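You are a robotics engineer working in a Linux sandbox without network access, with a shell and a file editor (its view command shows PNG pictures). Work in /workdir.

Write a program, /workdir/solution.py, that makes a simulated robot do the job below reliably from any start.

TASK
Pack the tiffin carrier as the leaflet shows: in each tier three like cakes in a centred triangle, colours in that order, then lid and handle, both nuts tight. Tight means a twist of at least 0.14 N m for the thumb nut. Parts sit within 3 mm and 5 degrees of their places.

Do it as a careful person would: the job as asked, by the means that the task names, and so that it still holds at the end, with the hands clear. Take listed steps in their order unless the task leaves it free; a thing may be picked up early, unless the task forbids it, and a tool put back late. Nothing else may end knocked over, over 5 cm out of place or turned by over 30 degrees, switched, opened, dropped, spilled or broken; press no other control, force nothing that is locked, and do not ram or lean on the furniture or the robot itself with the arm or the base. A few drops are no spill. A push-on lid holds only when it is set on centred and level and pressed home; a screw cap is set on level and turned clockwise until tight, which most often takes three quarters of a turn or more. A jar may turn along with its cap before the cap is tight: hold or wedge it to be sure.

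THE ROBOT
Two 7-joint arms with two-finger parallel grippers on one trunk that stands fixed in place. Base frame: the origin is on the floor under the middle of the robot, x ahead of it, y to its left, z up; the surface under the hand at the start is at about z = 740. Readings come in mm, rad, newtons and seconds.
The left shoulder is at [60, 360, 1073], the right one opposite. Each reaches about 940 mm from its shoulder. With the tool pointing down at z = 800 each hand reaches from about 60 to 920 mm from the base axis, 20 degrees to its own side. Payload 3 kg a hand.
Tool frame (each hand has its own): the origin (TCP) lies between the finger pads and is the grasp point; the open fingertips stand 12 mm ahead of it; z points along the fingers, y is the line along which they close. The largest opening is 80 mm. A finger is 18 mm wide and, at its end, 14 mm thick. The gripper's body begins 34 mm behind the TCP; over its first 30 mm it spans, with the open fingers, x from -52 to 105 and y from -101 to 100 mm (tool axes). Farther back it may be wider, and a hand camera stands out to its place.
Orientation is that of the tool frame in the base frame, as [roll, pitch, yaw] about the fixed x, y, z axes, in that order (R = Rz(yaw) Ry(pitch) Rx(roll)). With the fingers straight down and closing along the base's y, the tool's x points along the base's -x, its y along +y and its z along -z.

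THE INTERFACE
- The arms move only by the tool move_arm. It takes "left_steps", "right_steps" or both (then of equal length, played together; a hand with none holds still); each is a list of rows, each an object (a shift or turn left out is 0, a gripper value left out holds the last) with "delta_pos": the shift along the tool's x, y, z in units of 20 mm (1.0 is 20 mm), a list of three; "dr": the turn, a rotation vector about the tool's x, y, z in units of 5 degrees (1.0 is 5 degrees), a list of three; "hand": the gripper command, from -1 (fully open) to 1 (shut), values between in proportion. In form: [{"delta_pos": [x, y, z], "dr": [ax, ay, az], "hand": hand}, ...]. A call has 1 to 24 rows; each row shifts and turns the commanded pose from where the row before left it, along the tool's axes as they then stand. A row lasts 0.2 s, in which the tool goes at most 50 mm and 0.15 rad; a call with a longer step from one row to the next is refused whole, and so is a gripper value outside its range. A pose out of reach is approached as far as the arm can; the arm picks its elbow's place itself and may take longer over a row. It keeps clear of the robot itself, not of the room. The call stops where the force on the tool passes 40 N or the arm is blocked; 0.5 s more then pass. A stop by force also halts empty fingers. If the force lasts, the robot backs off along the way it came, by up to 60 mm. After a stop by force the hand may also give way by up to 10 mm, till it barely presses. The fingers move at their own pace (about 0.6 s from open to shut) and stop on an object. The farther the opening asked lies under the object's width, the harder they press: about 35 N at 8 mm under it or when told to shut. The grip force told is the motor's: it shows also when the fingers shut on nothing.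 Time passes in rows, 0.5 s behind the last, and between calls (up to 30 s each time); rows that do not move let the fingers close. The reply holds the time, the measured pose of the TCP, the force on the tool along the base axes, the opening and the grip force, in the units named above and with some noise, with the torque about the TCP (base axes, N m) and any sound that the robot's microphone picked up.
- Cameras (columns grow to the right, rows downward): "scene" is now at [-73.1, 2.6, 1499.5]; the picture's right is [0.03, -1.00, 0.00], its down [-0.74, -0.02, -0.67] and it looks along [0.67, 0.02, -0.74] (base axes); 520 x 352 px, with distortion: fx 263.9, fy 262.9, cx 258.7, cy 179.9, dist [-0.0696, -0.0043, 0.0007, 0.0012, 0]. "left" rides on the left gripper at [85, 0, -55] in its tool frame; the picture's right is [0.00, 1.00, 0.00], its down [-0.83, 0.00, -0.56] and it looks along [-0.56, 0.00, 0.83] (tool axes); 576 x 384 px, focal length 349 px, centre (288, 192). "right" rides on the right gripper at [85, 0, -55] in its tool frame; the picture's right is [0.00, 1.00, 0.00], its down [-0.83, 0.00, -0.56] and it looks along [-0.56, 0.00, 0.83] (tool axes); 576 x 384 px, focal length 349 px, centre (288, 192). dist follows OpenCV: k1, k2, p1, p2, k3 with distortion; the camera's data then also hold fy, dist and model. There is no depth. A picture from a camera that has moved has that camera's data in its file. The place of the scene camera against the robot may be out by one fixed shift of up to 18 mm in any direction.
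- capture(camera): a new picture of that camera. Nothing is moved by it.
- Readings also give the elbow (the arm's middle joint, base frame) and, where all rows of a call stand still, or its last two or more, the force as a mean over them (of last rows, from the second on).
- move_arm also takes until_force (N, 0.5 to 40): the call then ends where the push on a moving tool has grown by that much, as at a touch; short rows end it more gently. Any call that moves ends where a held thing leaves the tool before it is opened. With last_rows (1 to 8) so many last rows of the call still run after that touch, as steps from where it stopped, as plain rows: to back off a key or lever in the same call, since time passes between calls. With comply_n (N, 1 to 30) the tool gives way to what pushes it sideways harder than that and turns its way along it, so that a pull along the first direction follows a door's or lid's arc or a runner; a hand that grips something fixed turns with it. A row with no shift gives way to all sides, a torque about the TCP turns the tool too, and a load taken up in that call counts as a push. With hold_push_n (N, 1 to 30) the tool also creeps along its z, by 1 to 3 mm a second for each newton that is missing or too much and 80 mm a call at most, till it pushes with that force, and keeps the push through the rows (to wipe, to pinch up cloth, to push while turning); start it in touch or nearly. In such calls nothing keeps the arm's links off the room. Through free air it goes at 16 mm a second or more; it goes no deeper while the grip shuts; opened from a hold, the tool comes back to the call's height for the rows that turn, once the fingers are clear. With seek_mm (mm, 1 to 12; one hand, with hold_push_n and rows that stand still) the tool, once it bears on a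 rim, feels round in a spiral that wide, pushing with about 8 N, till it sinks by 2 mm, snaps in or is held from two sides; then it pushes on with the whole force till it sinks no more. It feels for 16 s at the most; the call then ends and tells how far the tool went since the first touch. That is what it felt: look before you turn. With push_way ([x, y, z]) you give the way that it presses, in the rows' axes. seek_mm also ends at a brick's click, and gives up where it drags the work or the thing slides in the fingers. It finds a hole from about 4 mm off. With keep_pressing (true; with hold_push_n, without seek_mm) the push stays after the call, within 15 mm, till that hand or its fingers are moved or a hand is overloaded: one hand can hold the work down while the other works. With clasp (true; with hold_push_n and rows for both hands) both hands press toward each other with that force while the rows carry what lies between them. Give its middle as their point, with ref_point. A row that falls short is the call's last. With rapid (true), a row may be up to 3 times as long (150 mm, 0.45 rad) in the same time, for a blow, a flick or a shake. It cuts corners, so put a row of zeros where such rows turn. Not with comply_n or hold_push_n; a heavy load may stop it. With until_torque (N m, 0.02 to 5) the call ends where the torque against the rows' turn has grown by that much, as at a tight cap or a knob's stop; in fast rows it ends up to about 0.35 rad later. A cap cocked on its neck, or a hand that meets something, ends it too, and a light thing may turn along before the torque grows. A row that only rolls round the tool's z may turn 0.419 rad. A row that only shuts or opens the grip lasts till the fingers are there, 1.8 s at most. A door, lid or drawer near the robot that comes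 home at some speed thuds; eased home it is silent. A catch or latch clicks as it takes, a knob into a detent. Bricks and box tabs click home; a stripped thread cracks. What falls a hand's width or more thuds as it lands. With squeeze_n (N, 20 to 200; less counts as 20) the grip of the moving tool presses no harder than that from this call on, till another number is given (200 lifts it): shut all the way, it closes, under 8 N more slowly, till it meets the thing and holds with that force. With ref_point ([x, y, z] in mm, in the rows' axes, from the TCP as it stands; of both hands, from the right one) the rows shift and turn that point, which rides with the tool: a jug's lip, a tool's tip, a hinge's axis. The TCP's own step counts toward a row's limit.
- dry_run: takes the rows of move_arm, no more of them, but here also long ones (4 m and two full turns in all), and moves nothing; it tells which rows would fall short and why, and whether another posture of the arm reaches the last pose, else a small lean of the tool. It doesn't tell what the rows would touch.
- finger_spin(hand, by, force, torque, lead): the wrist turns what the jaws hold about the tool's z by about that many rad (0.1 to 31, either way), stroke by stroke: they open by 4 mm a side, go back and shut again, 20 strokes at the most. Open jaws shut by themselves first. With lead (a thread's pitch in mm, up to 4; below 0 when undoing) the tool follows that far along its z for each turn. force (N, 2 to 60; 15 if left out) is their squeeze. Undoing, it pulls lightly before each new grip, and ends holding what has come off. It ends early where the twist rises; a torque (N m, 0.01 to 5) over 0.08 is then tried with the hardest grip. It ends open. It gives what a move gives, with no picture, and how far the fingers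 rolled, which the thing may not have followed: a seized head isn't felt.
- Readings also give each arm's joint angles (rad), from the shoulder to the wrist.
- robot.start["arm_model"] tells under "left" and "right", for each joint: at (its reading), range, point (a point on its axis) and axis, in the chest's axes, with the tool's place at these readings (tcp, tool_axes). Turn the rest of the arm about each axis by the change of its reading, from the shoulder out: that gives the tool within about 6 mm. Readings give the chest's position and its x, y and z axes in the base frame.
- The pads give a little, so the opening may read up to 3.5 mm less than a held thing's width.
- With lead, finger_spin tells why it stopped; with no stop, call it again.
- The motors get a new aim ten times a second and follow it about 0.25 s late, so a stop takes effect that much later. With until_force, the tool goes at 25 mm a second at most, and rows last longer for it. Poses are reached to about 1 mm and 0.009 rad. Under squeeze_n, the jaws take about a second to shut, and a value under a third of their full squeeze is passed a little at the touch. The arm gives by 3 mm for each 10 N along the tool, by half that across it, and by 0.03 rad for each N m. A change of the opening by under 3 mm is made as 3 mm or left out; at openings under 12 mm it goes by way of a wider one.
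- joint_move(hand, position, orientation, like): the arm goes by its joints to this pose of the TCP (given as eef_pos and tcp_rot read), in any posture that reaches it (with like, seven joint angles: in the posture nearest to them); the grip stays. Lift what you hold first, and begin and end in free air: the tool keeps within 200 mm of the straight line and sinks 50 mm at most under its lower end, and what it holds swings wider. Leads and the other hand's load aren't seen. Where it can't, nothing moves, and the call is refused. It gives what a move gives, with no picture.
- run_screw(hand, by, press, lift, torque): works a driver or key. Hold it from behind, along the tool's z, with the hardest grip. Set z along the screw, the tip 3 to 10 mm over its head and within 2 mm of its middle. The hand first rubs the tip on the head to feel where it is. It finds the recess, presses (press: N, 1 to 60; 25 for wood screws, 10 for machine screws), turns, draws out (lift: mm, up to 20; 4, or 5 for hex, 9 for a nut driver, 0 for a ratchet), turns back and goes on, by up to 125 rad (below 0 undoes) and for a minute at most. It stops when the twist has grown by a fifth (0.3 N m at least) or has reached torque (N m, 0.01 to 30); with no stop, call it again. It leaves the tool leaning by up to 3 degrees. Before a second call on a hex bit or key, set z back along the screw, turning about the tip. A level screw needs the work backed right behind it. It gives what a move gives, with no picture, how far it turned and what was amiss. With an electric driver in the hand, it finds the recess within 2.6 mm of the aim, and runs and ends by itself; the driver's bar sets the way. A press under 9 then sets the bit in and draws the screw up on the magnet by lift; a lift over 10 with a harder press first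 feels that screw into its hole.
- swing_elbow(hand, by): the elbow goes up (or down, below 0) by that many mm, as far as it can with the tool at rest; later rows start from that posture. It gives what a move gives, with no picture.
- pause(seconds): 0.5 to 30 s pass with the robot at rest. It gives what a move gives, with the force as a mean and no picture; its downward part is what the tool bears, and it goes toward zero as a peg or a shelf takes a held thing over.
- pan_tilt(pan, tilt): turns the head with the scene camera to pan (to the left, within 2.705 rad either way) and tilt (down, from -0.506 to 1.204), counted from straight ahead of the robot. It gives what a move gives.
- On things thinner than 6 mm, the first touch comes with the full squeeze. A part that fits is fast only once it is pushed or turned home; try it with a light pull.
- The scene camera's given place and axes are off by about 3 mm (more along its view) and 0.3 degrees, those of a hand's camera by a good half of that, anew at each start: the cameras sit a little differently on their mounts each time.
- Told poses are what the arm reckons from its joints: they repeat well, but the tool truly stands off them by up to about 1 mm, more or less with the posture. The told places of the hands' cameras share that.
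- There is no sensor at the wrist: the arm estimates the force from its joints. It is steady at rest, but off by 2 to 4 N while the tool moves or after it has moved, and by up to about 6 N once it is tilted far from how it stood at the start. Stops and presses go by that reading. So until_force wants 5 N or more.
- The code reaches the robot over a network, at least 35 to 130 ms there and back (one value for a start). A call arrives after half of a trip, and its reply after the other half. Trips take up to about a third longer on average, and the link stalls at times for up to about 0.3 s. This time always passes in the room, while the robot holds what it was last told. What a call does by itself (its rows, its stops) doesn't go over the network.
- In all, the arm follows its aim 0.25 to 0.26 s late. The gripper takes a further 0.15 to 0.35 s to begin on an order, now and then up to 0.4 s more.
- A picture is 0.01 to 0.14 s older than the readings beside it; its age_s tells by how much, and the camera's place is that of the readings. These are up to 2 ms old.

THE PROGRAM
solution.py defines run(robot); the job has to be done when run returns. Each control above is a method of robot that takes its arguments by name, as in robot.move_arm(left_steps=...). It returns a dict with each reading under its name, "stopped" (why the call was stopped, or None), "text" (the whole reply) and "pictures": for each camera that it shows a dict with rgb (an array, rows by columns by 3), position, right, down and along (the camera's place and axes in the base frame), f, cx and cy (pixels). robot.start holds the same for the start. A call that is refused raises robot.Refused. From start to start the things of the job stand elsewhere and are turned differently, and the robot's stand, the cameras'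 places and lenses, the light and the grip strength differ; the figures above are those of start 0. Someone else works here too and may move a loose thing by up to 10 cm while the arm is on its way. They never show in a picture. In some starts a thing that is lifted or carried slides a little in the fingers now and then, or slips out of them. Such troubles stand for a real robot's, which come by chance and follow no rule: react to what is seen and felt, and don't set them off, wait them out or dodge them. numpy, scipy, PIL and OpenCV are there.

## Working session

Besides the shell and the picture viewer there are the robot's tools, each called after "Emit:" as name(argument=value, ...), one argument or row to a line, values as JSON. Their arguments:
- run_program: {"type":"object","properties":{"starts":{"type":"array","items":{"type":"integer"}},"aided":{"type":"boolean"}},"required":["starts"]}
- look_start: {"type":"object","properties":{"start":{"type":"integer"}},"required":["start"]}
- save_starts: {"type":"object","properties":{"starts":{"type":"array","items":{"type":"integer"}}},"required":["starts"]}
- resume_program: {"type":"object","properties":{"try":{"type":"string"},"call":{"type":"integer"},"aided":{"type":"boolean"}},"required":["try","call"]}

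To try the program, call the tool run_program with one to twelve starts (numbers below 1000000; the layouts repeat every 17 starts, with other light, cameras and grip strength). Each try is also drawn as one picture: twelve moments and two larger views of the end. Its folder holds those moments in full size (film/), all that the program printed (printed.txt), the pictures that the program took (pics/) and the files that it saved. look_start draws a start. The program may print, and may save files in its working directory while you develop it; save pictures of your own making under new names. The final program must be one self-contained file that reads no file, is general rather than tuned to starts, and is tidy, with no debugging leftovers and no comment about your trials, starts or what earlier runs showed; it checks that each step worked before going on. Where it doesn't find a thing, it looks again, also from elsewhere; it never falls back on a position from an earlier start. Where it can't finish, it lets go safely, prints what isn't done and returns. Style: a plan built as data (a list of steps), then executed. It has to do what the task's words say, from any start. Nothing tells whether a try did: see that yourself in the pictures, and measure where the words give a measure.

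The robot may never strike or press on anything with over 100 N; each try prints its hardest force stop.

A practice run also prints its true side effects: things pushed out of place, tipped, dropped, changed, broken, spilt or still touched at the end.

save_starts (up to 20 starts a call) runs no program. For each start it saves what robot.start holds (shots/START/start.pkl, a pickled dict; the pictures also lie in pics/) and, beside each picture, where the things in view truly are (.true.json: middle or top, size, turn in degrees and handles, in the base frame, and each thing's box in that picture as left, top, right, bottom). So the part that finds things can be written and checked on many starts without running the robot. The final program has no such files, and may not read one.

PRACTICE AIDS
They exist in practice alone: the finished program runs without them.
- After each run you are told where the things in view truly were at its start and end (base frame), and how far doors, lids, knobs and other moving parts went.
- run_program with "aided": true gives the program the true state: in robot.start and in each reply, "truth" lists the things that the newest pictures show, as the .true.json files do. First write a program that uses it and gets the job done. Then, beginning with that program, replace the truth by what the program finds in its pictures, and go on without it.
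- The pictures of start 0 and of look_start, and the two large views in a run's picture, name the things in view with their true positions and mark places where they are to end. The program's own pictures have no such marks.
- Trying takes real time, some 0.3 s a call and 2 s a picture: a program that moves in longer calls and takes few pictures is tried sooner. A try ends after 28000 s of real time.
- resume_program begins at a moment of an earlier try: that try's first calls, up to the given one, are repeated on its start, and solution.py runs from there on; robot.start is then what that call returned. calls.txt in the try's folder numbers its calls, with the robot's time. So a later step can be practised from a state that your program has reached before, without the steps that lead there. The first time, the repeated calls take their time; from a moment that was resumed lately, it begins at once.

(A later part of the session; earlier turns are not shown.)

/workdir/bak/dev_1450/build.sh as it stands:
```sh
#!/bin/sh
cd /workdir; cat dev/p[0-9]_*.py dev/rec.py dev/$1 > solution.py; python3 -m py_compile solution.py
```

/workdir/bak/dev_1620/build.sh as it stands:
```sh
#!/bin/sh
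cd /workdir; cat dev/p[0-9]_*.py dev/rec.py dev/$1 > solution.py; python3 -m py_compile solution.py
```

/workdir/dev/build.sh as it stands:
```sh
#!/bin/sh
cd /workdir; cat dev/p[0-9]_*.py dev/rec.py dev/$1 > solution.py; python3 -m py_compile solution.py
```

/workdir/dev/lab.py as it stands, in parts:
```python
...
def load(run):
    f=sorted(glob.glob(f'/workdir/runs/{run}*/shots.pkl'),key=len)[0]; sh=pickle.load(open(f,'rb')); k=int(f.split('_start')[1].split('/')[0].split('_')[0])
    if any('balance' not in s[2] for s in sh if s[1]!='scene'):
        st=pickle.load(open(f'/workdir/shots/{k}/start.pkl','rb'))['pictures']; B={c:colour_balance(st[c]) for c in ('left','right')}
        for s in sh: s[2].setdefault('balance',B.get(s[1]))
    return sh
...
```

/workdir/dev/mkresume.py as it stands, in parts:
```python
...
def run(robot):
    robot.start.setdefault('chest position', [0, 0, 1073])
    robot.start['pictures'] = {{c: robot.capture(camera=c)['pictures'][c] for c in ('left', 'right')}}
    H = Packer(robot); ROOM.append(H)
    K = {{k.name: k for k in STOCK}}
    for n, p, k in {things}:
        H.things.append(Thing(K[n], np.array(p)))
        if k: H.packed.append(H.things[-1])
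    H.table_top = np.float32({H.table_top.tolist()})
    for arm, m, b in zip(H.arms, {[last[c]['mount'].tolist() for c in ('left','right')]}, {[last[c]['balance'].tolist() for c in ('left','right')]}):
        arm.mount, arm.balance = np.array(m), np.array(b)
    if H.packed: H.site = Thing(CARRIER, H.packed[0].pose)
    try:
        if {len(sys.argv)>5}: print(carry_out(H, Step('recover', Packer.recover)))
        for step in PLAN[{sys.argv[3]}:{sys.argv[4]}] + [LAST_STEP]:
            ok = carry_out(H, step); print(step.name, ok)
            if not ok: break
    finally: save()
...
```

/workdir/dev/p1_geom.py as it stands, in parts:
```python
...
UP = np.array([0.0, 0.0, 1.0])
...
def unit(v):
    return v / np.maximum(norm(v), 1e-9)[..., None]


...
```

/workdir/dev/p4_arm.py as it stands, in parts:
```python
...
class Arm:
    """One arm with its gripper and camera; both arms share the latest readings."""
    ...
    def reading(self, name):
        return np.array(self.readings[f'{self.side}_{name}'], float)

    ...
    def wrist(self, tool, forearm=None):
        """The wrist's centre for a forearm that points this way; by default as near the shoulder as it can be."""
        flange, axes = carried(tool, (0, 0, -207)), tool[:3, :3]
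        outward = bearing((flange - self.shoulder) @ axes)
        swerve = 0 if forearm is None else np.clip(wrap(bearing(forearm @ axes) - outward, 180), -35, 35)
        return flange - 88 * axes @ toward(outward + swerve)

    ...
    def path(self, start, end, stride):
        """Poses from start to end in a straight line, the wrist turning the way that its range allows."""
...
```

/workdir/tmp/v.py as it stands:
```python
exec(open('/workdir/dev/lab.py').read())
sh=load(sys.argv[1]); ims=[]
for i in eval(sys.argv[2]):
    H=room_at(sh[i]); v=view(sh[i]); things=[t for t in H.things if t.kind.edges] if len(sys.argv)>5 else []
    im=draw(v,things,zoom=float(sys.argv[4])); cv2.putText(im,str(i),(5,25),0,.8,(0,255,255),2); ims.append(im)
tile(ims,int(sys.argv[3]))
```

```bash
cd /workdir && grep -n "1120.2\|1115.3" runs/055_start36/calls.txt; python3 dev/mkresume.py 055_start36 135 9 10 r && sed -i 's/^    H = Packer(robot); ROOM.append(H)/    H = Packer(robot); ROOM.append(H); GRIPS[FALLEN_HANDLE].fine.pop()/' dev/resume.py && sh dev/build.sh resume.py; cut -c1-200 runs/055_start37/notes.txt | head -90; cat runs/055_start37/printed.txt | cut -c1-250
```

```text
614:614 1115.3 s move_arm
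616:616 1120.2 s move_arm
[9] 65s r under gap 24.3 grip 0.0 Fz 0.8 frame [763.19  90.02 738.57] yaw 92.2 in hand [  0.07 -63.21  70.13] tilt 0.0 sup 0.94/1295
        frame [761.91  93.14 738.83] yaw 92.0 in hand [ -3.29 -63.21  69.88] tilt 0.1 sup 0.88/187
[9] 73s r taken gap 4.3 grip 24.0 Fz 0.8 frame [761.91  93.14 740.  ] yaw 92.0 in hand [ -0.48 -62.25  20.  ] tilt 0.1 sup 0.94/1295
        9.38
TROUBLE 82.5 the right arm stopped short: stopped in row 2 (right hand): the force on the tool passed its limit at 40 N (the readings are from after the stop); the commanded pose is now the measured o
[20] 159s l under gap 80.0 grip 0.1 Fz 1.3 handle [617.84  93.9  738.75] yaw 91.4 in hand [ 0.38 -1.11 76.45] tilt 0.0 sup 0.98/954
        handle [618.97  93.82 737.85] yaw 91.4 in hand [-0.75 -1.21 77.35] tilt 0.0 sup 1.00/236
[20] 165s l taken gap 74.0 grip 24.3 Fz 0.7 handle [618.59  93.83 740.  ] yaw 91.4 in hand [-0.21  0.38 27.1 ] tilt 0.1 sup 0.98/954
        9.24
[22] 194s r under gap 23.9 grip 0.0 Fz 0.9 frame [765.26  35.98 738.98] yaw 124.5 in hand [  0.85 -63.02  70.67] tilt 0.1 sup 0.93/1236
        frame [764.63  38.61 738.92] yaw 124.2 in hand [ -1.85 -63.06  70.73] tilt 0.1 sup 1.00/141
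[22] 201s r taken gap 4.2 grip 24.5 Fz 2.0 frame [765.01  37.46 740.  ] yaw 124.2 in hand [ -0.4  -62.76  20.1 ] tilt 0.1 sup 0.93/1236
        3.06
[26] 239s l under gap 56.0 grip 0.0 Fz -1.2 lid [601.78 302.87 737.92] yaw -0.0 in hand [ 0.25  0.43 78.78] tilt 0.0 sup 1.00/410
        lid [601.77 300.02 738.26] yaw 0.0 in hand [-1.93 -1.4  78.45] tilt 0.1 sup 0.99/194
[26] 246s l taken gap 35.1 grip 23.3 Fz 4.2 lid [601.82 301.24 740.  ] yaw 0.0 in hand [-0.12  0.16 28.8 ] tilt 0.1 sup 1.00/410
        1.89
[29] 280s l under gap 43.7 grip 0.1 Fz 0.1 thumb nut [899.52 166.2  739.68] yaw 0.0 in hand [-45.35  -0.15  51.07] tilt 0.0 sup 1.00/228
        thumb nut [898.09 166.79 739.16] yaw 0.0 in hand [-46.8   -0.22  50.33] tilt 0.0 sup 1.00/76
[29] 288s l taken gap 25.4 grip 24.3 Fz -0.5 thumb nut [898.59 166.55 740.  ] yaw 0.0 in hand [-9.71  0.2  16.29] tilt 0.0 sup 1.00/228
        77.96
[32] 344s l under gap 25.6 grip 0.0 Fz 1.7 green tier [814.06 325.07 737.74] yaw 4.1 in hand [-1.4  61.57 87.05] tilt 0.1 sup 0.99/1005
        green tier [819.42 325.39 737.48] yaw 6.2 in hand [-5.23 65.33 87.27] tilt 0.1 sup 0.12/32
[34] 356s l under gap 25.6 grip 0.2 Fz 1.1 green tier [801.69 381.59 737.79] yaw 4.2 in hand [ 0.32 62.04 86.68] tilt 0.1 sup 0.99/1005
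        green tier [801.36 378.94 738.11] yaw 4.2 in hand [-1.15 59.81 86.37] tilt 0.0 sup 0.98/283
[34] 362s l taken gap 2.9 grip 23.9 Fz 1.7 green tier [801.56 380.16 740.  ] yaw 4.2 in hand [-0.38 62.53 36.6 ] tilt 0.1 sup 0.99/1005
        5.76
TROUBLE 377.6 the frame cannot be slid as planned
[45] 446s l under gap 24.3 grip 0.1 Fz 0.4 frame [749.32  53.18 738.4 ] yaw -10.5 in hand [17.05 63.02 70.68] tilt 0.0 sup 0.93/1302
        frame [744.24  50.77 739.53] yaw -11.0 in hand [11.38 62.12 70.92] tilt 0.1 sup 0.99/211
[45] 454s l taken gap 3.1 grip 24.1 Fz -0.6 frame [744.24  50.77 740.  ] yaw -11.0 in hand [ 4.33 62.77 21.59] tilt 0.1 sup 0.93/1302
        17.59
[49] 496s l under gap 51.9 grip 0.1 Fz 0.9 red cake [610.47 -65.5  745.71] yaw -0.0 in hand [-0.18  0.29 70.09] tilt 0.0 sup 1.00/204
        red cake [609.53 -66.89 745.96] yaw 0.0 in hand [-1.16 -1.06 69.84] tilt 0.0 sup 1.00/72
[49] 504s l taken gap 34.6 grip 1.7 Fz 0.0 red cake [609.6  -65.82 746.  ] yaw 0.0 in hand [-0.49  0.59 19.29] tilt 0.0 sup 1.00/204
        12.83
[52] 538s l under gap 51.6 grip 0.0 Fz -0.7 green cake [874.76  19.7  739.71] yaw -0.0 in hand [-48.67   1.09  53.82] tilt 0.0 sup 0.98/303
        green cake [872.25  20.51 738.7 ] yaw 0.0 in hand [-51.14   0.28  52.71] tilt 0.0 sup 0.89/107
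[52] 546s l taken gap 34.3 grip 2.1 Fz 1.3 green cake [872.84  20.16 740.  ] yaw 0.0 in hand [-13.51   0.21  19.92] tilt 0.0 sup 0.98/303
        77.85
TROUBLE 573.5 the frame cannot be slid as planned
TROUBLE 620.0 the left arm stopped short: left hand out of reach, approached as far as the arm can
TROUBLE 662.7 the left arm stopped short: left hand out of reach, approached as far as the arm can
TROUBLE 706.4 the left arm stopped short: left hand out of reach, approached as far as the arm can
TROUBLE 753.0 the frame cannot be slid as planned
TROUBLE 796.7 the frame cannot be slid as planned
stand the frame within reach: the right arm stopped short: stopped in row 2 (right hand): the force on the tool passed its limit at 40 N (the readings are from after the stop); the commanded pose is now the measured one
stand the frame within reach: the frame cannot be slid as planned
stand the frame within reach: the frame cannot be slid as planned
stand the frame within reach: the left arm stopped short: left hand out of reach, approached as far as the arm can
stand the frame within reach: the left arm stopped short: left hand out of reach, approached as far as the arm can
stand the frame within reach: the left arm stopped short: left hand out of reach, approached as far as the arm can
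stand the frame within reach: the frame cannot be slid as planned
stand the frame within reach: the frame cannot be slid as planned
Not done: stand the frame within reach, green tier onto the rods, three red cakes, pink tier onto the rods, three green cakes, cream tier onto the rods, three yellow cakes, lid, handle, first thumb nut, second thumb nut
```

View /workdir/runs/055_start37/film.png

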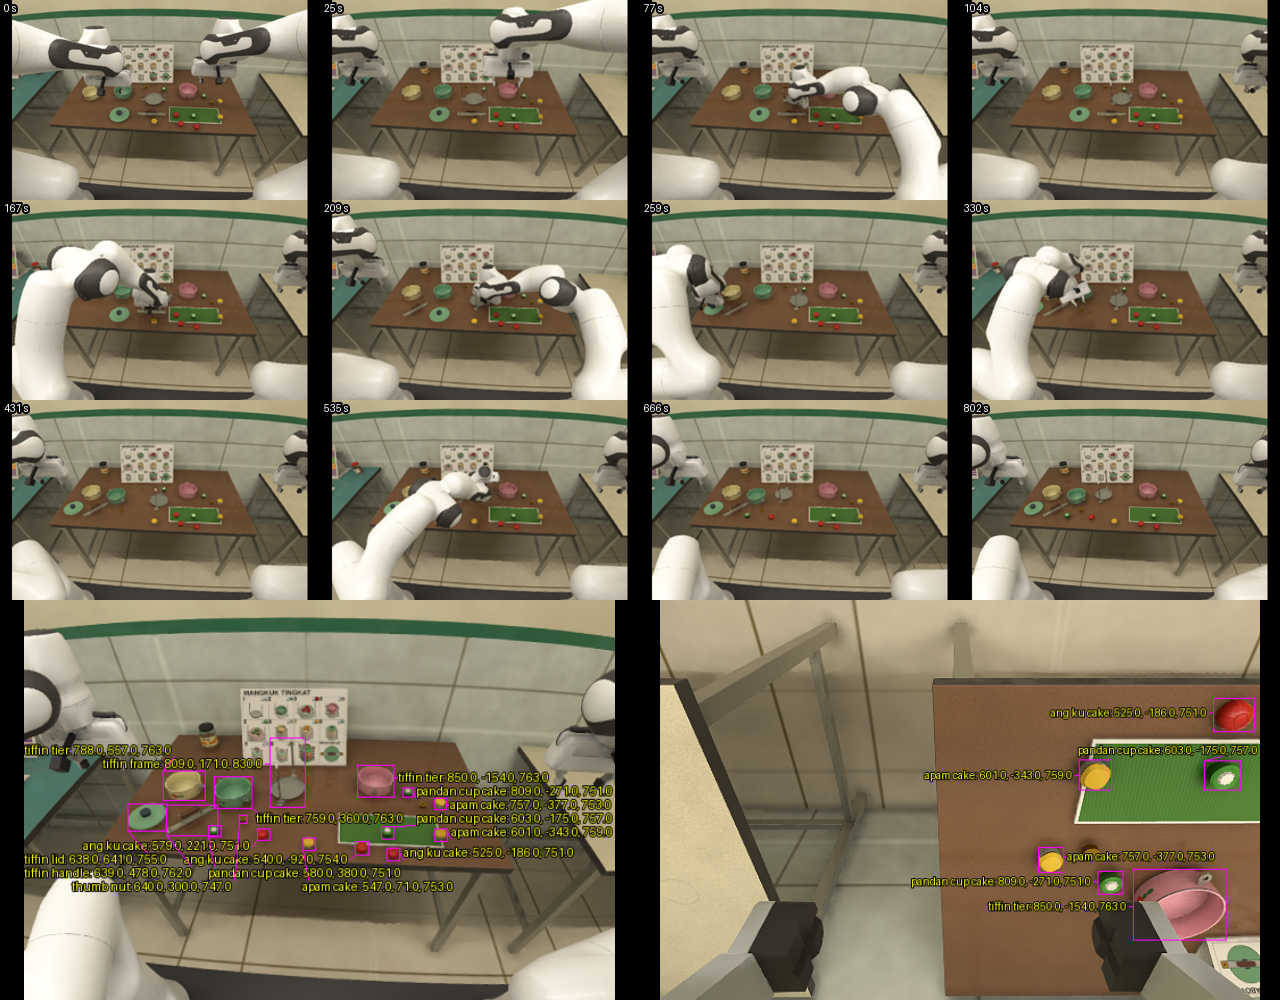

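```bash
cd /workdir && sed 's/<left joints.*//; s/<right joints.*//; s/; the commanded.*//' runs/055_start37/log.txt > tmp/l.txt; grep "^\[9\]" tmp/l.txt | cut -c1-220 | head -24; echo; grep "^\[22\]" tmp/l.txt | cut -c1-160; echo; grep -B3 -A1 "out of reach" runs/055_start37/log.txt | sed 's/<left joints allow[^>]*>//' | cut -c1-420 | head -6
```

```text
[9] 66.6 r move_arm n4   -> [702.7  69.7 789.3] h -247.8 t 0.1 F [-2.1  0.4  0.8] M [-0.08 -0.1   0.12] gap 24.3 grip 0.1  
[9] 69.4 r move_arm n11  {'until_force': 8} -> [704.   70.2 761.6] h -248.1 t 0.2 F [-0.5 -1.5  1.5] M [0.07 0.04 0.08] gap 24.3 grip 0.1  
[9] 70.4 r move_arm n2   -> [703.5  69.3 760.9] h -248.1 t 0.2 F [-0.4 -1.7  1.1] M [0.05 0.12 0.07] gap 24.3 grip 0.1  
[9] 71.9 r move_arm n5  {'until_force': 6} -> [704.4  69.9 759.9] h -248.2 t 0.1 F [-0.9 -3.1  0.8] M [0.25 0.02 0.04] gap 24.3 grip 0.1 stopped in row 5 (right hand): the force on the tool changed by as much as was aske
[9] 73.3 r move_arm n2 [0.0]  -> [704.2  69.7 759.9] h -248.3 t 0.1 F [-1.8 -2.9  0.8] M [ 0.17  0.   -0.08] gap 4.3 grip 24.0  
[9] 74.4 r move_arm n2   -> [704.3  69.7 759.9] h -248.3 t 0.1 F [-1.9 -3.1  0.6] M [ 0.18  0.01 -0.07] gap 4.3 grip 24.1  
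[9] 76.5 r move_arm n4   -> [707.8  49.  760.6] h -240.9 t 0.2 F [-0.3 -1.3 -0.8] M [-0.14  0.09 -0.12] gap 4.4 grip 24.2  
[9] 78.0 r move_arm n4   -> [713.7  28.2 760.2] h -233.1 t 0.2 F [-0.3  1.2  0.3] M [-0.16  0.1   0.04] gap 4.4 grip 23.8  
[9] 79.4 r move_arm n4   -> [718.5   7.3 760.3] h -226.0 t 0.1 F [-0.7 -0.4 -0.1] M [-0.08  0.08  0.02] gap 4.4 grip 23.6  
[9] 81.5 r move_arm n4   -> [726.3 -11.9 759.7] h -218.3 t 0.0 F [-1.  -2.5  0.7] M [-0.17  0.06 -0.05] gap 4.3 grip 23.9  
[9] 82.5 r move_arm n4   -> [725.9 -13.6 759.9] h -216.6 t 0.1 F [-0.1 -3.4  0. ] M [ 0.    0.15 -0.12] gap 4.4 grip 24.2 stopped in row 2 (right hand): the force on the tool passed its limit at 40 N (the readings are fr
[9] 84.7 r move_arm n2 [13.4]  -> [726.7 -14.6 760. ] h -216.6 t 0.1 F [ 0.  -1.1 -1.3] M [ 0.03  0.05 -0.04] gap 13.3 grip 0.0  
[9] 86.0 r move_arm n3   -> [726.9 -14.8 809. ] h -216.7 t 0.1 F [-0.1  0.9 -1.4] M [-0.18  0.02 -0.11] gap 13.3 grip 0.1  
[9] 90.9 r move_arm n21   -> [ 450.5 -519.6 1110.3] h 0.0 t 0.3 F [-0.1  0.7 -1.8] M [-0.09  0.04 -0.01] gap 13.3 grip 0.1  
[9] 91.9 l move_arm n2 [80.0]  -> [ 450.7  519.7 1110.4] h 0.1 t 0.2 F [-0.4  1.6 -1.3] M [-0.15 -0.12 -0.01] gap 80.0 grip 0.0  
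[9] 93.4 l move_arm n4   -> [ 470.2  449.7 1104.8] h 0.1 t 18.0 F [1.2 0.3 1.1] M [0.07 0.18 0.18] gap 80.0 grip 0.0  

[22] 195.2 r move_arm n4   -> [703.5  22.  789.1] h -255.6 t 0.3 F [-0.3 -1.8  0.5] M [ 0.14  0.1  -0.02] gap 23.9 grip 0.0  
[22] 198.1 r move_arm n11  {'until_force': 8} -> [703.8  21.6 760.7] h -255.6 t 0.3 F [-1.2 -0.9  0.8] M [-0.03 -0.07  0.06] gap 23.9 grip 0.1  
[22] 199.7 r move_arm n5  {'until_force': 6} -> [704.1  21.7 760.1] h -255.7 t 0.1 F [-0.8  0.7  2.5] M [-0.16 -0.02 -0.05] gap 23.7 grip 0.0 stopped in row 5 (
[22] 200.9 r move_arm n2 [0.0]  -> [704.2  21.8 760. ] h -255.9 t 0.1 F [-0.3  0.9  2. ] M [-0.04  0.03 -0.16] gap 4.2 grip 24.5  
[22] 201.9 r move_arm n2   -> [704.2  21.7 760. ] h -255.9 t 0.1 F [-0.2  0.5  0.9] M [-0.02  0.03 -0.15] gap 4.2 grip 24.5  
[22] 204.3 r move_arm n5   -> [703.7  15.  760.2] h -244.5 t 0.1 F [-0.7 -1.8 -0.7] M [-0.06  0.06 -0.02] gap 4.2 grip 23.9  
[22] 205.9 r move_arm n5   -> [706.    8.6 760.8] h -233.2 t 0.2 F [ 0.  -0.4  0.2] M [-0.2  -0.01 -0.11] gap 4.2 grip 23.6  
[22] 207.5 r move_arm n5   -> [708.9   4.5 760.4] h -221.8 t 0.2 F [ 1.3 -1.1 -0.9] M [0.01 0.17 0.03] gap 4.2 grip 24.6  
[22] 209.1 r move_arm n5   -> [714.9   0.4 760.3] h -210.8 t 0.1 F [-0.5 -1.6 -0.4] M [-0.19 -0.04 -0.11] gap 4.3 grip 24.0  
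[22] 211.3 r move_arm n2 [24.0]  -> [714.8   0.8 760.1] h -210.8 t 0.1 F [-0.7  0.1  0.6] M [-0.18 -0.02  0.02] gap 24.2 grip 0.0  
[22] 212.9 r move_arm n5   -> [714.5   0.7 804. ] h -210.8 t 0.1 F [ 0.5 -1.2  0.9] M [-0.13  0.07  0.01] gap 24.3 grip 0.1  
[22] 214.6 r move_arm n5   -> [714.4   0.7 959.3] h -210.8 t 0.1 F [-0.3 -0.8 -0.7] M [ 0.05 -0.04  0.07] gap 24.3 grip 0.1  
[22] 219.4 r move_arm n21   -> [670.2  52.6 958.1] h 1.2 t 1.9 F [ 0.4 -1.4 -0.2] M [0.01 0.13 0.15] gap 24.3 grip 0.1  
[22] 220.4 r move_arm n2   -> [670.7  53.4 944.8] h 1.3 t 1.9 F [ 0.3 -1.4  1.7] M [-0.03  0.04  0.06] gap 24.3 grip 0.1  
[22] 222.2 r move_arm n2 [80.0]  -> [670.7  53.4 945.1] h 1.3 t 1.9 F [ 0.3 -1.3  1.8] M [-0.04  0.04  0.06] gap 79.8 grip 0.1  

[60] 599.7 r move_arm n7   -> [ 470.5  -80.  1105.3] h 0.2 t 17.7 F [ 0.  -0.3 -0.7] M [-0.06  0.04  0.06] gap 79.8 grip 0.0  <right joints allow a turn about the tool's z of: [1.571, -4.014]> <stops so far: 1, the hardest at 40 N>
[61] 614.2 r move_arm n13   -> [ 449.7 -521.  1109.2] h 0.1 t 0.3 F [ 0.8 -0.2 -0.2] M [-0.04  0.05  0.12] gap 79.8 grip 0.0  <right joints allow a turn about the tool's z of: [2.618, -4.189]> <stops so far: 1, the hardest at 40 N>
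[61] 617.6 l move_arm n14   -> [766.1 156.6 952.7] h 16.0 t 10.1 F [1. 1. 0.] M [-0.18  0.33  0.06] gap 80.0 grip 0.0   <stops so far: 1, the hardest at 40 N>
[62] 620.0 l move_arm n13   -> [766.8 168.2 949. ] h -11.6 t 13.2 F [1.  0.2 1.2] M [-0.13  0.31  0.12] gap 80.0 grip 0.1  <left hand out of reach, approached as far as the arm can: row 5 (row 5: joint 1 at its end (1 is at the shoulder); short by 2.0 mm and 0.087 rad)>  <stops so far: 1, the hardest at 40 N>
[62] 623.6 l move_arm n14   -> [ 449.2  519.6 1110.8] h 0.1 t 0.0 F [-0.1  1.7  0.2] M [-0.19  0.19  0.1 ] gap 80.0 grip 0.1   <stops so far: 1, the hardest at 40 N>
--
```

Emit:
resume_program(
  try="055_start36",
  call=616,
  aided=true,
)

```text
start 36: the program ran to its end; ended at 1481 s after 188 calls; force stops 0; side effects: none; picture: runs/057_start36/film.png
truly, at the start (base frame, mm): tiffin frame middle [677.0, -11.0, 830.0], turned -90.0 degrees; tiffin tier middle [809.0, 202.0, 763.0], turned -93.0 degrees; ang ku cake middle [820.0, -49.0, 751.0], turned 128.0 degrees; ang ku cake middle [586.0, -247.0, 757.0], turned 162.0 degrees; ang ku cake middle [466.0, -213.0, 751.0], turned -148.0 degrees; tiffin tier middle [835.0, -278.0, 763.0], turned 91.0 degrees; pandan cup cake middle [715.0, -227.0, 751.0], turned 158.0 degrees; pandan cup cake middle [704.0, -154.0, 751.0], turned -8.0 degrees; pandan cup cake middle [479.0, -372.0, 751.0], turned 136.0 degrees; tiffin tier middle [573.0, 405.0, 763.0], turned -34.0 degrees; apam cake middle [494.0, -12.0, 753.0], turned 30.0 degrees; apam cake middle [832.0, -447.0, 753.0], turned 44.0 degrees; apam cake middle [574.0, -354.0, 759.0], turned -90.0 degrees; tiffin lid middle [579.0, 209.0, 755.0], turned -80.0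 degrees; tiffin handle middle [579.0, -13.0, 762.0], turned -93.0 degrees; thumb nut middle [863.0, 337.0, 747.0], turned 151.0 degrees
truly, at the end (base frame, mm): tiffin frame middle [615.0, 10.0, 830.0], turned -89.0 degrees; tiffin tier middle [616.0, 10.0, 771.0], turned -89.0 degrees; tiffin tier middle [616.0, 10.0, 813.0], turned 91.0 degrees; tiffin tier middle [616.0, 11.0, 855.0], turned -89.0 degrees; tiffin lid middle [617.0, 12.0, 889.0], turned -97.0 degrees; tiffin handle middle [616.0, 10.0, 926.0], turned -89.0 degrees; thumb nut middle [863.0, 337.0, 747.0], turned 151.0 degrees; thumb nut middle [720.0, -380.0, 747.0], turned -76.0 degrees
recover: the handle is not where it was
True
handle True
hands clear True
```

```bash
cd /workdir && cat runs/057_start36/notes.txt | cut -c1-160 | grep -v "^        \|carrier" | head -20; sed 's/<left joints.*//; s/<right joints.*//; s/; the commanded.*//' runs/057_start36/log.txt > tmp/l2.txt; grep -n "n2 \[0.0\]" tmp/l2.txt | cut -c1-170; python3 - <<'E'
exec(open('/workdir/dev/lab.py').read())
sh=load('057_start36'); last=None
for i,s in enumerate(sh):
    for t in s[2].get('truth',[]):
        if 'handle' in t['name'] and (t['centre'],t['yaw'])!=last: print(i,s[1],t['centre'],t['yaw'],t.get('tilt')); last=(t['centre'],t['yaw'])
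E
```

```text
[14] 1190s l under gap 79.6 grip 0.1 Fz -0.6 handle [731.75 421.51 739.62] yaw 86.0 in hand [-9.75  0.78 71.24] tilt 0.0 sup 1.00/767
[14] 1197s l taken gap 73.6 grip 32.6 Fz -0.8 handle [732.72 421.81 740.  ] yaw 86.0 in hand [-21.84   0.18  22.22] tilt 0.1 sup 1.00/767
TROUBLE 1232.3 the handle is not where it was
[32] 1305s l under gap 80.0 grip 0.0 Fz -0.2 handle [724.52 422.43 739.6 ] yaw -88.3 in hand [27.54 -0.51 66.44] tilt 0.0 sup 0.98/756
[32] 1312s l taken gap 73.6 grip 33.0 Fz 3.9 handle [725.1  422.92 740.  ] yaw -88.4 in hand [27.47 -0.79 16.95] tilt 0.0 sup 0.98/756
[35] 1344s l under gap 80.0 grip 0.1 Fz 0.1 handle [719.02 420.69 739.57] yaw 2.2 in hand [-9.21 -0.66 70.5 ] tilt 0.0 sup 0.98/756
[35] 1351s l taken gap 73.6 grip 32.6 Fz 1.4 handle [719.08 420.62 740.  ] yaw 2.2 in hand [-22.97   0.1   22.27] tilt 0.1 sup 0.98/756
[48] 1423s l fill gap 80.0 grip 0.1 Fz 0.8 handle
[52] 1442s l under gap 80.0 grip 0.0 Fz 0.2 handle [719.08 419.62 739.6 ] yaw 2.2 in hand [ 0.28 -0.28 77.2 ] tilt 0.0 sup 0.95/847
[52] 1449s l taken gap 74.0 grip 32.6 Fz 5.2 handle [719.37 419.85 740.  ] yaw 2.2 in hand [-0.09 -0.67 27.  ] tilt 0.1 sup 0.95/847
[53] 1457s l sight gap 74.0 grip 33.0 Fz -1.3 handle [617.58  10.46 937.3 ] yaw 90.8 in hand [-0.09 -0.67 27.  ] tilt 0.2 sup 0.95/847
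[53] 1462s l aligned gap 74.0 grip 33.1 Fz -1.6 [-0.04 -0.38 -0.67 -0.17 -0.11 -0.18]
[54] 1464s l sight gap 74.0 grip 33.1 Fz -1.7 handle [614.91   9.14 912.53] yaw 90.9 in hand [-0.05  0.66 27.37] tilt 0.4 sup 0.95/847
[54] 1464s l engaged gap 74.0 grip 33.1 Fz -1.7 False
[54] 1468s l seated gap 74.0 grip 32.9 Fz -0.1 [ -0.46   0.9  163.62]
[56] 1477s l fill gap 80.0 grip 0.0 Fz -1.2 handle
23:[14] 1196.6 l move_arm n2 [0.0]  -> [706.1 423.5 756.1] h -4.0 t 14.4 F [ 0.8  1.5 -0.8] M [-0.26  0.1  -0.23] gap 73.6 grip 32.6  
59:[32] 1311.7 l move_arm n2 [0.0]  -> [752.5 424.5 757. ] h 1.4 t 0.4 F [0.1 1.5 3.9] M [-0.52  0.16 -0.46] gap 73.6 grip 33.0  
76:[35] 1350.6 l move_arm n2 [0.0]  -> [718.  448.3 756. ] h -87.9 t 14.1 F [-0.5  1.1  1.4] M [ 0.02 -0.11 -0.15] gap 73.6 grip 32.6  
114:[52] 1448.8 l move_arm n2 [0.0]  -> [719.8 420.1 767. ] h -88.0 t 0.6 F [1.  0.6 5.2] M [ 0.22  0.61 -0.06] gap 74.0 grip 32.6  
0 left [710.0, 422.0, 750.0] -94.0 94
15 left [747.0, 422.0, 750.0] 92.0 94
33 left [719.0, 442.0, 750.0] -178.0 94
36 left [720.0, 419.0, 762.0] -178.0 0
53 left [617.0, 11.0, 959.0] -89.0 0
54 left [615.0, 8.0, 935.0] -89.0 1
55 left [616.0, 10.0, 926.0] -89.0 0
```

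```bash
cd /workdir && sed -n '23,36p;76,90p' tmp/l2.txt | cut -c1-190; python3 tmp/v.py 057_start36 "[14,15,35,36]" 2 1 
```

```text
[14] 1196.6 l move_arm n2 [0.0]  -> [706.1 423.5 756.1] h -4.0 t 14.4 F [ 0.8  1.5 -0.8] M [-0.26  0.1  -0.23] gap 73.6 grip 32.6  
[14] 1198.1 l move_arm n4   -> [706.1 423.6 781.2] h -4.0 t 14.4 F [ 1.3  1.3 -2.9] M [-0.23 -0.02 -0.13] gap 73.6 grip 32.6  
[14] 1202.7 l move_arm n19   -> [725.2 420.4 792.7] h -99.6 t 40.4 F [ 1.9 -1.5  6.4] M [-0.56  0.4  -0.09] gap 74.6 grip 32.6  
[14] 1208.4 l move_arm n18   -> [742.1 420.8 796.7] h -183.9 t 61.3 F [-0.3  1.9 -2.3] M [-0.27 -0.33 -0.32] gap 74.9 grip 32.5  
[14] 1209.5 l move_arm n5  {'until_force': 10} -> [742.2 420.5 792.5] h -184.0 t 61.2 F [ 0.5  2.2 -3.3] M [-0.26 -0.34 -0.29] gap 74.9 grip 33.5  <left hand out of reach, approached as far 
[14] 1210.9 l move_arm n2 [80.0]  -> [742.2 420.5 792.6] h -184.0 t 61.2 F [ 0.3  2.2 -2. ] M [-0.25 -0.23 -0.28] gap 80.0 grip 0.2  
[14] 1212.5 l move_arm n5   -> [742.2 420.5 837.5] h -184.0 t 61.2 F [ 0.6  1.7 -1.3] M [-0.46 -0.22 -0.44] gap 80.0 grip 0.1  
[14] 1215.6 l move_arm n11   -> [744.  422.3 870.3] h -122.6 t 70.0 F [-0.7  0.4 -1. ] M [ 0.09 -0.06  0.3 ] gap 80.0 grip 0.1  
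[14] 1218.6 l move_arm n12   -> [740.1 423.8 901.4] h -61.9 t 69.1 F [-1.6  1.  -0.1] M [ 0.07 -0.03  0.23] gap 80.0 grip 0.1  
[14] 1222.1 l move_arm n14   -> [651.1 417.5 934.9] h 4.2 t 46.3 F [ 0.8  0.  -0.2] M [0.08 0.21 0.2 ] gap 80.0 grip 0.1  
[14] 1224.9 l move_arm n11   -> [745.7 428.  960.6] h 50.2 t 26.0 F [ 1.6  1.4 -1.3] M [-0.27  0.24 -0.22] gap 80.0 grip 0.0  
[15] 1228.6 l move_arm n10   -> [ 659.1  413.5 1027.4] h 5.0 t 10.3 F [ 1.5 -0.1  0.2] M [0.13 0.   0.03] gap 80.0 grip 0.0  
[16] 1232.3 l move_arm n11   -> [ 705.3  493.3 1027.5] h -64.8 t 9.7 F [0.7 0.4 0.5] M [ 0.01  0.07 -0.02] gap 80.0 grip 0.0  
[17] 1236.2 l move_arm n11   -> [ 450.3  520.4 1111.6] h -0.1 t 0.2 F [ 1.  -0.8 -1. ] M [ 0.12 -0.04  0.03] gap 80.0 grip 0.1  
[35] 1350.6 l move_arm n2 [0.0]  -> [718.  448.3 756. ] h -87.9 t 14.1 F [-0.5  1.1  1.4] M [ 0.02 -0.11 -0.15] gap 73.6 grip 32.6  
[35] 1352.0 l move_arm n4   -> [718.2 448.7 780.7] h -87.9 t 14.1 F [ 2.5  0.4 -2.1] M [-0.12  0.1  -0.32] gap 73.6 grip 33.5  
[35] 1355.1 l move_arm n12   -> [720.  421.5 796.4] h -87.8 t 62.0 F [-1.5  0.1 -0.6] M [ 0.08 -0.13  0.25] gap 73.6 grip 32.8  
[35] 1356.7 l move_arm n5  {'until_force': 10} -> [720.1 421.7 779.7] h -87.2 t 61.8 F [-1.9  1.  -0.9] M [0.14 0.01 0.16] gap 73.6 grip 33.1  
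[35] 1357.8 l move_arm n2   -> [720.  422.9 779.2] h -87.7 t 62.3 F [-1.7  0.7 -1. ] M [0.06 0.04 0.14] gap 73.6 grip 33.0  
[35] 1358.8 l move_arm n2   -> [720.1 422.  779.2] h -87.7 t 61.8 F [-1.5  0.2 -1.3] M [-0.04  0.11  0.25] gap 73.6 grip 33.2  
[35] 1360.9 l move_arm n12  {'until_force': 6} -> [719.8 421.9 771.9] h -87.6 t 61.9 F [-0.6  0.5 -1.2] M [ 0.08 -0.2   0.12] gap 73.6 grip 33.1 stopped in row 7 (left hand): the force on th
[35] 1362.3 l move_arm n2 [80.0]  -> [719.9 421.9 771.9] h -87.6 t 61.9 F [-0.5  0.6 -0.8] M [ 0.08 -0.18  0.13] gap 80.0 grip 0.1  
[35] 1363.9 l move_arm n5   -> [719.5 421.8 816.6] h -87.2 t 61.9 F [-1.2  0.   0.2] M [ 0.05 -0.03  0.17] gap 80.0 grip 0.0  
[35] 1366.0 l move_arm n7   -> [713.8 421.4 856.5] h -53.8 t 62.2 F [-0.6  0.7  0.7] M [0.06 0.09 0.27] gap 80.0 grip 0.0  
[35] 1368.2 l move_arm n8   -> [661.3 418.3 895. ] h -19.1 t 52.3 F [0.6 0.1 0.3] M [0.27 0.08 0.36] gap 80.0 grip 0.1  
[35] 1370.5 l move_arm n8   -> [685.  420.8 933.6] h 15.6 t 36.1 F [ 1.2  1.  -0.1] M [-0.12  0.12  0.1 ] gap 80.0 grip 0.1  
[35] 1372.3 l move_arm n6   -> [727.6 425.  960.6] h 35.0 t 26.0 F [ 0.8  1.  -0.7] M [-0.15  0.14 -0.1 ] gap 80.0 grip 0.0  
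[36] 1375.9 l move_arm n10   -> [ 449.1  518.6 1109.9] h 0.3 t 0.3 F [ 0.6  0.  -1.2] M [-0.14  0.04 -0.16] gap 80.0 grip 0.1  
[36] 1376.9 l move_arm n2 [80.0]  -> [ 449.4  518.7 1110.1] h 0.3 t 0.3 F [ 0.8  0.3 -0.9] M [-0.17  0.08 -0.16] gap 80.0 grip 0.0  
```

View /workdir/tmp/s.png

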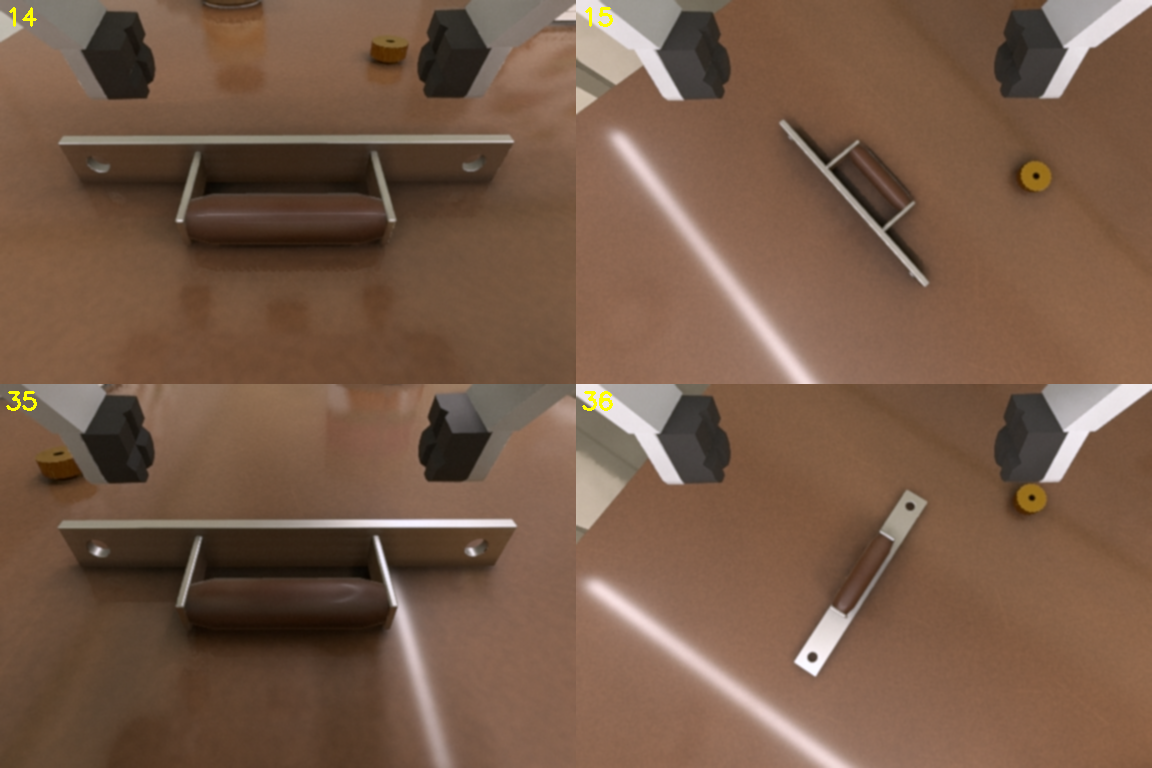

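```bash
cd /workdir && grep -h -o "<[a-z]* hand out of reach[^>]*>" runs/0[4-5]*/log.txt | cut -c40-220 | sort | uniq -c | sort -rn | head -20; python3 - <<'E'
exec(open('/workdir/dev/lab.py').read())
st=pickle.load(open('/workdir/shots/0/start.pkl','rb'))
m=st['arm_model']['left']
for j in (m['joints'] if 'joints' in m else m): print(j if not isinstance(j,str) else (j,m[j]))
sh=load('055_start37')
for i,s in enumerate(sh):
    r=s[2]['state']
    if s[1]=='left': print(i,int(r['time']),np.array(r['left_joint angles']),np.array(r['left_eef_pos']).astype(int),np.array(r['left_elbow']).astype(int))
    if i>63: break
E
```

```text
      1 far as the arm can: row 5 (row 5: joint 1 at its end (1 is at the shoulder); short by 2.0 mm and 0.087 rad)>
      1 far as the arm can: row 5 (row 5: joint 1 at its end (1 is at the shoulder); short by 1.0 mm and 0.087 rad)>
      1 far as the arm can: row 5 (row 5: joint 1 at its end (1 is at the shoulder); short by 1.0 mm and 0.07 rad)>
      1 far as the arm can: row 2 (row 2: joint 2, 5 at its end (1 is at the shoulder); short by 7.0 mm and 0.017 rad)>
('at', [0.04555, -0.35046, 0.0473, 2.49565, 0.01937, 0.99641, 0.07976])
('range', [[-2.86234, 2.86234], [-1.72788, 1.72788], [-2.86234, 2.86234], [0.10472, 3.03687], [-2.86234, 2.86234], [-0.57596, 3.12414], [-3.64774, 2.07694]])
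('point', [[60.0, 360.0, 0.0], [60.0, 360.0, 0.0], [-48.4, 364.9, 296.8], [28.8, 357.5, 325.1], [394.6, 326.7, 185.6], [394.6, 326.7, 185.6], [482.3, 319.8, 78.5]])
('axis', [[0.0, 0.0, -1.0], [0.0456, 0.999, 0.0], [0.3429, -0.0156, -0.9392], [0.09, 0.9958, 0.0163], [-0.8367, 0.0667, 0.5437], [0.0795, 0.9968, 0.0], [0.0003, 0.0, 1.0]])
('slides', [False, False, False, False, False, False, False])
('tcp', [482.3, 319.8, -21.5])
('tool_axes', [[-1.0, -0.0003, 0.0003], [-0.0003, 1.0, 0.0], [-0.0003, 0.0, -1.0]])
0 5 [-0.08 -0.22 -0.1   2.18 -0.08  1.49 -0.15] [ 469  450 1104] [  71  369 1398]
1 7 [-0.07  0.39 -0.09  1.43  0.01  1.46 -0.14] [ 700  448 1105] [ 255  378 1335]
2 10 [0.23 0.38 0.07 1.43 0.02 1.46 0.29] [ 678  169 1106] [ 248  310 1336]
3 12 [ 0.26 -0.14  0.12  2.1   0.13  1.47  0.34] [ 469  171 1104] [  94  341 1397]
10 93 [ 0.02 -0.22 -0.19  2.18 -0.09  1.49 -0.14] [ 470  449 1104] [  70  376 1399]
11 95 [ 0.01  0.39 -0.17  1.43  0.04  1.46 -0.17] [ 700  449 1104] [ 255  373 1334]
12 99 [ 0.29  0.39 -0.01  1.42  0.05  1.47  0.28] [ 680  170 1104] [ 249  303 1332]
13 101 [ 0.34 -0.14  0.04  2.1   0.12  1.47  0.35] [ 469  170 1105] [  93  343 1397]
18 150 [ 0.13  0.05 -0.34  2.12  0.02  1.15 -0.02] [ 560  462 1018] [ 155  375 1384]
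19 154 [ 0.42  0.6  -0.06  1.45  0.23  1.5   0.38] [627  94 960] [ 287  263 1287]
20 159 [ 0.55  0.59 -0.1   1.94  0.1   0.61  0.41] [618  94 815] [ 273  241 1290]
24 230 [ 0.04  0.22 -0.52  1.93  0.1   1.2  -0.08] [ 565  604 1017] [ 199  396 1366]
25 233 [ 0.25  0.45 -0.25  1.8   0.29  1.34  0.29] [616 307 929] [ 267  328 1323]
26 238 [ 0.22  0.43 -0.1   2.23  0.1   0.48 -0.84] [601 302 816] [ 263  324 1325]
27 265 [ 0.31  0.02 -0.21  2.16  0.    1.14 -0.01] [ 557  308 1017] [ 147  349 1387]
28 269 [ 0.31  0.97 -0.12  1.21  0.14  0.73 -0.06] [845 178 854] [ 354  275 1184]
29 280 [-0.06  1.26  0.35  1.11 -0.8   0.04 -2.79] [894 167 807] [ 386  352 1094]
30 334 [ 0.53  0.43 -0.62  1.67  0.24  1.3  -0.15] [ 679  359 1017] [ 252  303 1330]
31 337 [ 0.45  0.82 -0.58  1.25  0.51  1.36  0.3 ] [770 300 950] [ 330  281 1238]
32 344 [ 0.41  0.88 -0.38  1.45  0.37  0.89 -0.8 ] [773 279 824] [ 339  272 1216]
33 349 [ 0.45  0.83 -0.59  1.24  0.51  1.36  0.31] [771 303 949] [ 331  281 1237]
34 355 [ 0.36  0.83 -0.39  1.54  0.39  0.85 -0.89] [761 334 824] [ 338  290 1230]
35 377 [ 0.74  0.79 -0.47  1.24  0.42  1.35  0.35] [701  48 953] [ 288  200 1243]
36 384 [ 0.67 -0.32 -0.78  2.17 -0.23  1.52  0.  ] [ 469  449 1105] [  63  432 1391]
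37 387 [ 0.49  0.51 -0.81  1.42  0.32  1.5  -0.34] [ 700  449 1103] [ 268  318 1322]
38 389 [ 0.84  0.49 -0.73  1.41  0.34  1.51  0.1 ] [ 681  169 1106] [ 235  246 1323]
39 392 [ 1.07 -0.17 -0.65  2.1   0.03  1.46  0.44] [ 470  169 1104] [ 109  374 1396]
44 435 [ 0.87  0.85 -0.68  1.23  0.58  1.4   0.28] [701  47 952] [ 281  180 1232]
45 446 [ 0.49  0.9  -0.22  1.37  0.42  1.07 -2.44] [714 105 811] [ 331  235 1205]
46 479 [ 0.63  0.92 -0.65  1.09  0.58  1.45  0.31] [763 159 953] [ 324  228 1211]
47 484 [ 1.12 -0.17 -0.84  2.31 -0.13  1.12  0.1 ] [ 501  242 1017] [ 116  386 1393]
48 489 [ 0.96  0.95 -0.54  1.18  0.56  1.44  0.24] [613 -66 879] [ 267  141 1199]
49 495 [ 1.    0.83 -0.41  1.57  0.42  0.83 -0.8 ] [610 -65 815] [ 242  137 1229]
50 521 [ 0.96 -0.29 -0.96  2.36 -0.25  1.14  0.21] [ 498  376 1018] [  89  436 1389]
51 527 [ 0.76  1.14 -0.58  1.03  0.58  0.87  0.08] [811  28 858] [ 320  176 1142]
52 537 [ 0.65  1.32 -0.45  0.98 -0.19  0.21 -2.29] [869  20 812] [ 341  192 1080]
53 573 [ 0.77  1.06 -0.98  1.05  0.86  1.56  0.22] [764 157 951] [ 322  200 1186]
54 580 [ 1.63  0.6  -2.02  2.16  0.36  1.57 -0.61] [ 470  450 1104] [ 125  206 1354]
55 582 [ 0.68  0.68 -1.18  1.41  0.56  1.58 -0.47] [ 699  450 1105] [ 282  277 1298]
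56 585 [ 1.09  0.68 -1.16  1.39  0.61  1.6  -0.04] [ 680  169 1105] [ 231  196 1297]
57 587 [ 2.15  0.44 -1.94  2.07  0.45  1.58  0.04] [ 470  171 1104] [  64  227 1371]
62 617 [ 2.86 -1.11 -2.08  1.04 -0.78  1.53  0.85] [766 156 952] [ 368  374 1177]
63 626 [ 1.53 -1.25 -1.12  2.09 -0.87  2.02  0.66] [ 470  449 1105] [ 121  650 1207]
64 628 [ 2.13 -1.15 -1.44  1.34 -1.12  1.91  0.41] [ 699  450 1104] [ 279  558 1212]
```

```bash
cd /workdir && cat > tmp/t72.py <<'E'
exec(open('/workdir/dev/lab.py').read())
for run in sorted(glob.glob('/workdir/runs/05[25]_*')):
    sh=load(os.path.basename(run)); out=os.path.basename(run)
    for c in ('left','right'):
        Q=np.array([s[2]['state'][c+'_joint angles'] for s in sh if s[1]==c]); sw=[]
        for s in sh:
            if s[1]!=c: continue
            r=s[2]['state']; a=Arm(None,c,{**r,'chest position':[0,0,1073],'pictures':{c:{'rgb':np.zeros((8,8,3),np.uint8)}}})
            o=unit(a.wrist(a.pose)-a.shoulder); u=unit(UP-o[2]*o); e=a.reading('elbow')-a.shoulder
            sw.append(math.degrees(math.atan2(e@np.cross(o,u),e@u)))
        out+=' | %s q1 %.1f..%.1f q3 %.1f..%.1f q5 %.1f..%.1f swivel %d..%d'%(c[0],Q[:,0].min(),Q[:,0].max(),Q[:,2].min(),Q[:,2].max(),Q[:,4].min(),Q[:,4].max(),min(sw),max(sw))
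    print(out)
E
python3 tmp/t72.py; grep -l "swing_elbow\|joint_move" dev/*.py tmp/*.py
```

```text
052_start20 | l q1 -0.1..2.6 q3 -2.1..0.5 q5 -1.1..0.5 swivel -57..35 | r q1 -0.2..0.5 q3 -0.1..0.4 q5 -0.8..0.2 swivel -5..23
052_start21 | l q1 -2.8..0.6 q3 -0.3..2.5 q5 -1.1..1.2 swivel -49..53 | r q1 -1.8..0.5 q3 -0.0..2.0 q5 -1.1..0.2 swivel -20..66
052_start26 | l q1 -0.4..2.2 q3 -1.8..0.4 q5 -1.0..1.0 swivel -23..43 | r q1 0.2..1.0 q3 -0.6..0.5 q5 -0.5..0.5 swivel -27..22
052_start46 | l q1 -0.7..0.6 q3 -0.3..0.9 q5 -0.8..0.2 swivel -52..6 | r q1 -0.8..1.2 q3 -0.6..0.9 q5 -0.9..0.5 swivel -25..46
055_start23 | l q1 -0.8..0.6 q3 -0.2..1.1 q5 -0.9..0.2 swivel -51..7 | r q1 -0.2..0.6 q3 -0.2..0.7 q5 -0.7..0.3 swivel -9..29
055_start25 | l q1 -0.6..0.6 q3 -0.1..1.0 q5 -0.8..0.2 swivel -52..6 | r q1 -0.4..0.5 q3 -0.2..0.7 q5 -0.7..0.3 swivel -6..28
055_start34 | l q1 -0.8..0.5 q3 -0.2..1.2 q5 -1.0..0.2 swivel -54..3 | r q1 -0.4..0.5 q3 -0.0..0.9 q5 -0.8..0.2 swivel 0..36
055_start35 | l q1 -0.7..0.5 q3 -0.2..1.1 q5 -0.9..0.2 swivel -26..4 | r q1 -0.4..2.9 q3 -2.1..0.9 q5 -1.1..0.4 swivel -26..78
055_start36 | l q1 -0.7..0.7 q3 -0.3..1.1 q5 -0.9..0.2 swivel -40..6 | r q1 -0.6..2.9 q3 -2.0..1.0 q5 -1.1..0.5 swivel -34..76
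055_start37 | l q1 -0.1..2.9 q3 -2.1..0.3 q5 -1.1..0.9 swivel -79..51 | r q1 -0.4..0.7 q3 -0.3..0.6 q5 -0.6..0.2 swivel -8..32
055_start39 | l q1 -2.9..0.3 q3 -0.0..2.5 q5 -1.1..1.5 swivel -53..77 | r q1 -0.4..0.6 q3 -0.1..0.9 q5 -0.8..0.2 swivel -2..43
055_start58 | l q1 -0.8..0.5 q3 -0.1..0.7 q5 -0.8..0.2 swivel -30..5 | r q1 -0.4..0.6 q3 -0.3..0.9 q5 -0.8..0.3 swivel -8..42
```

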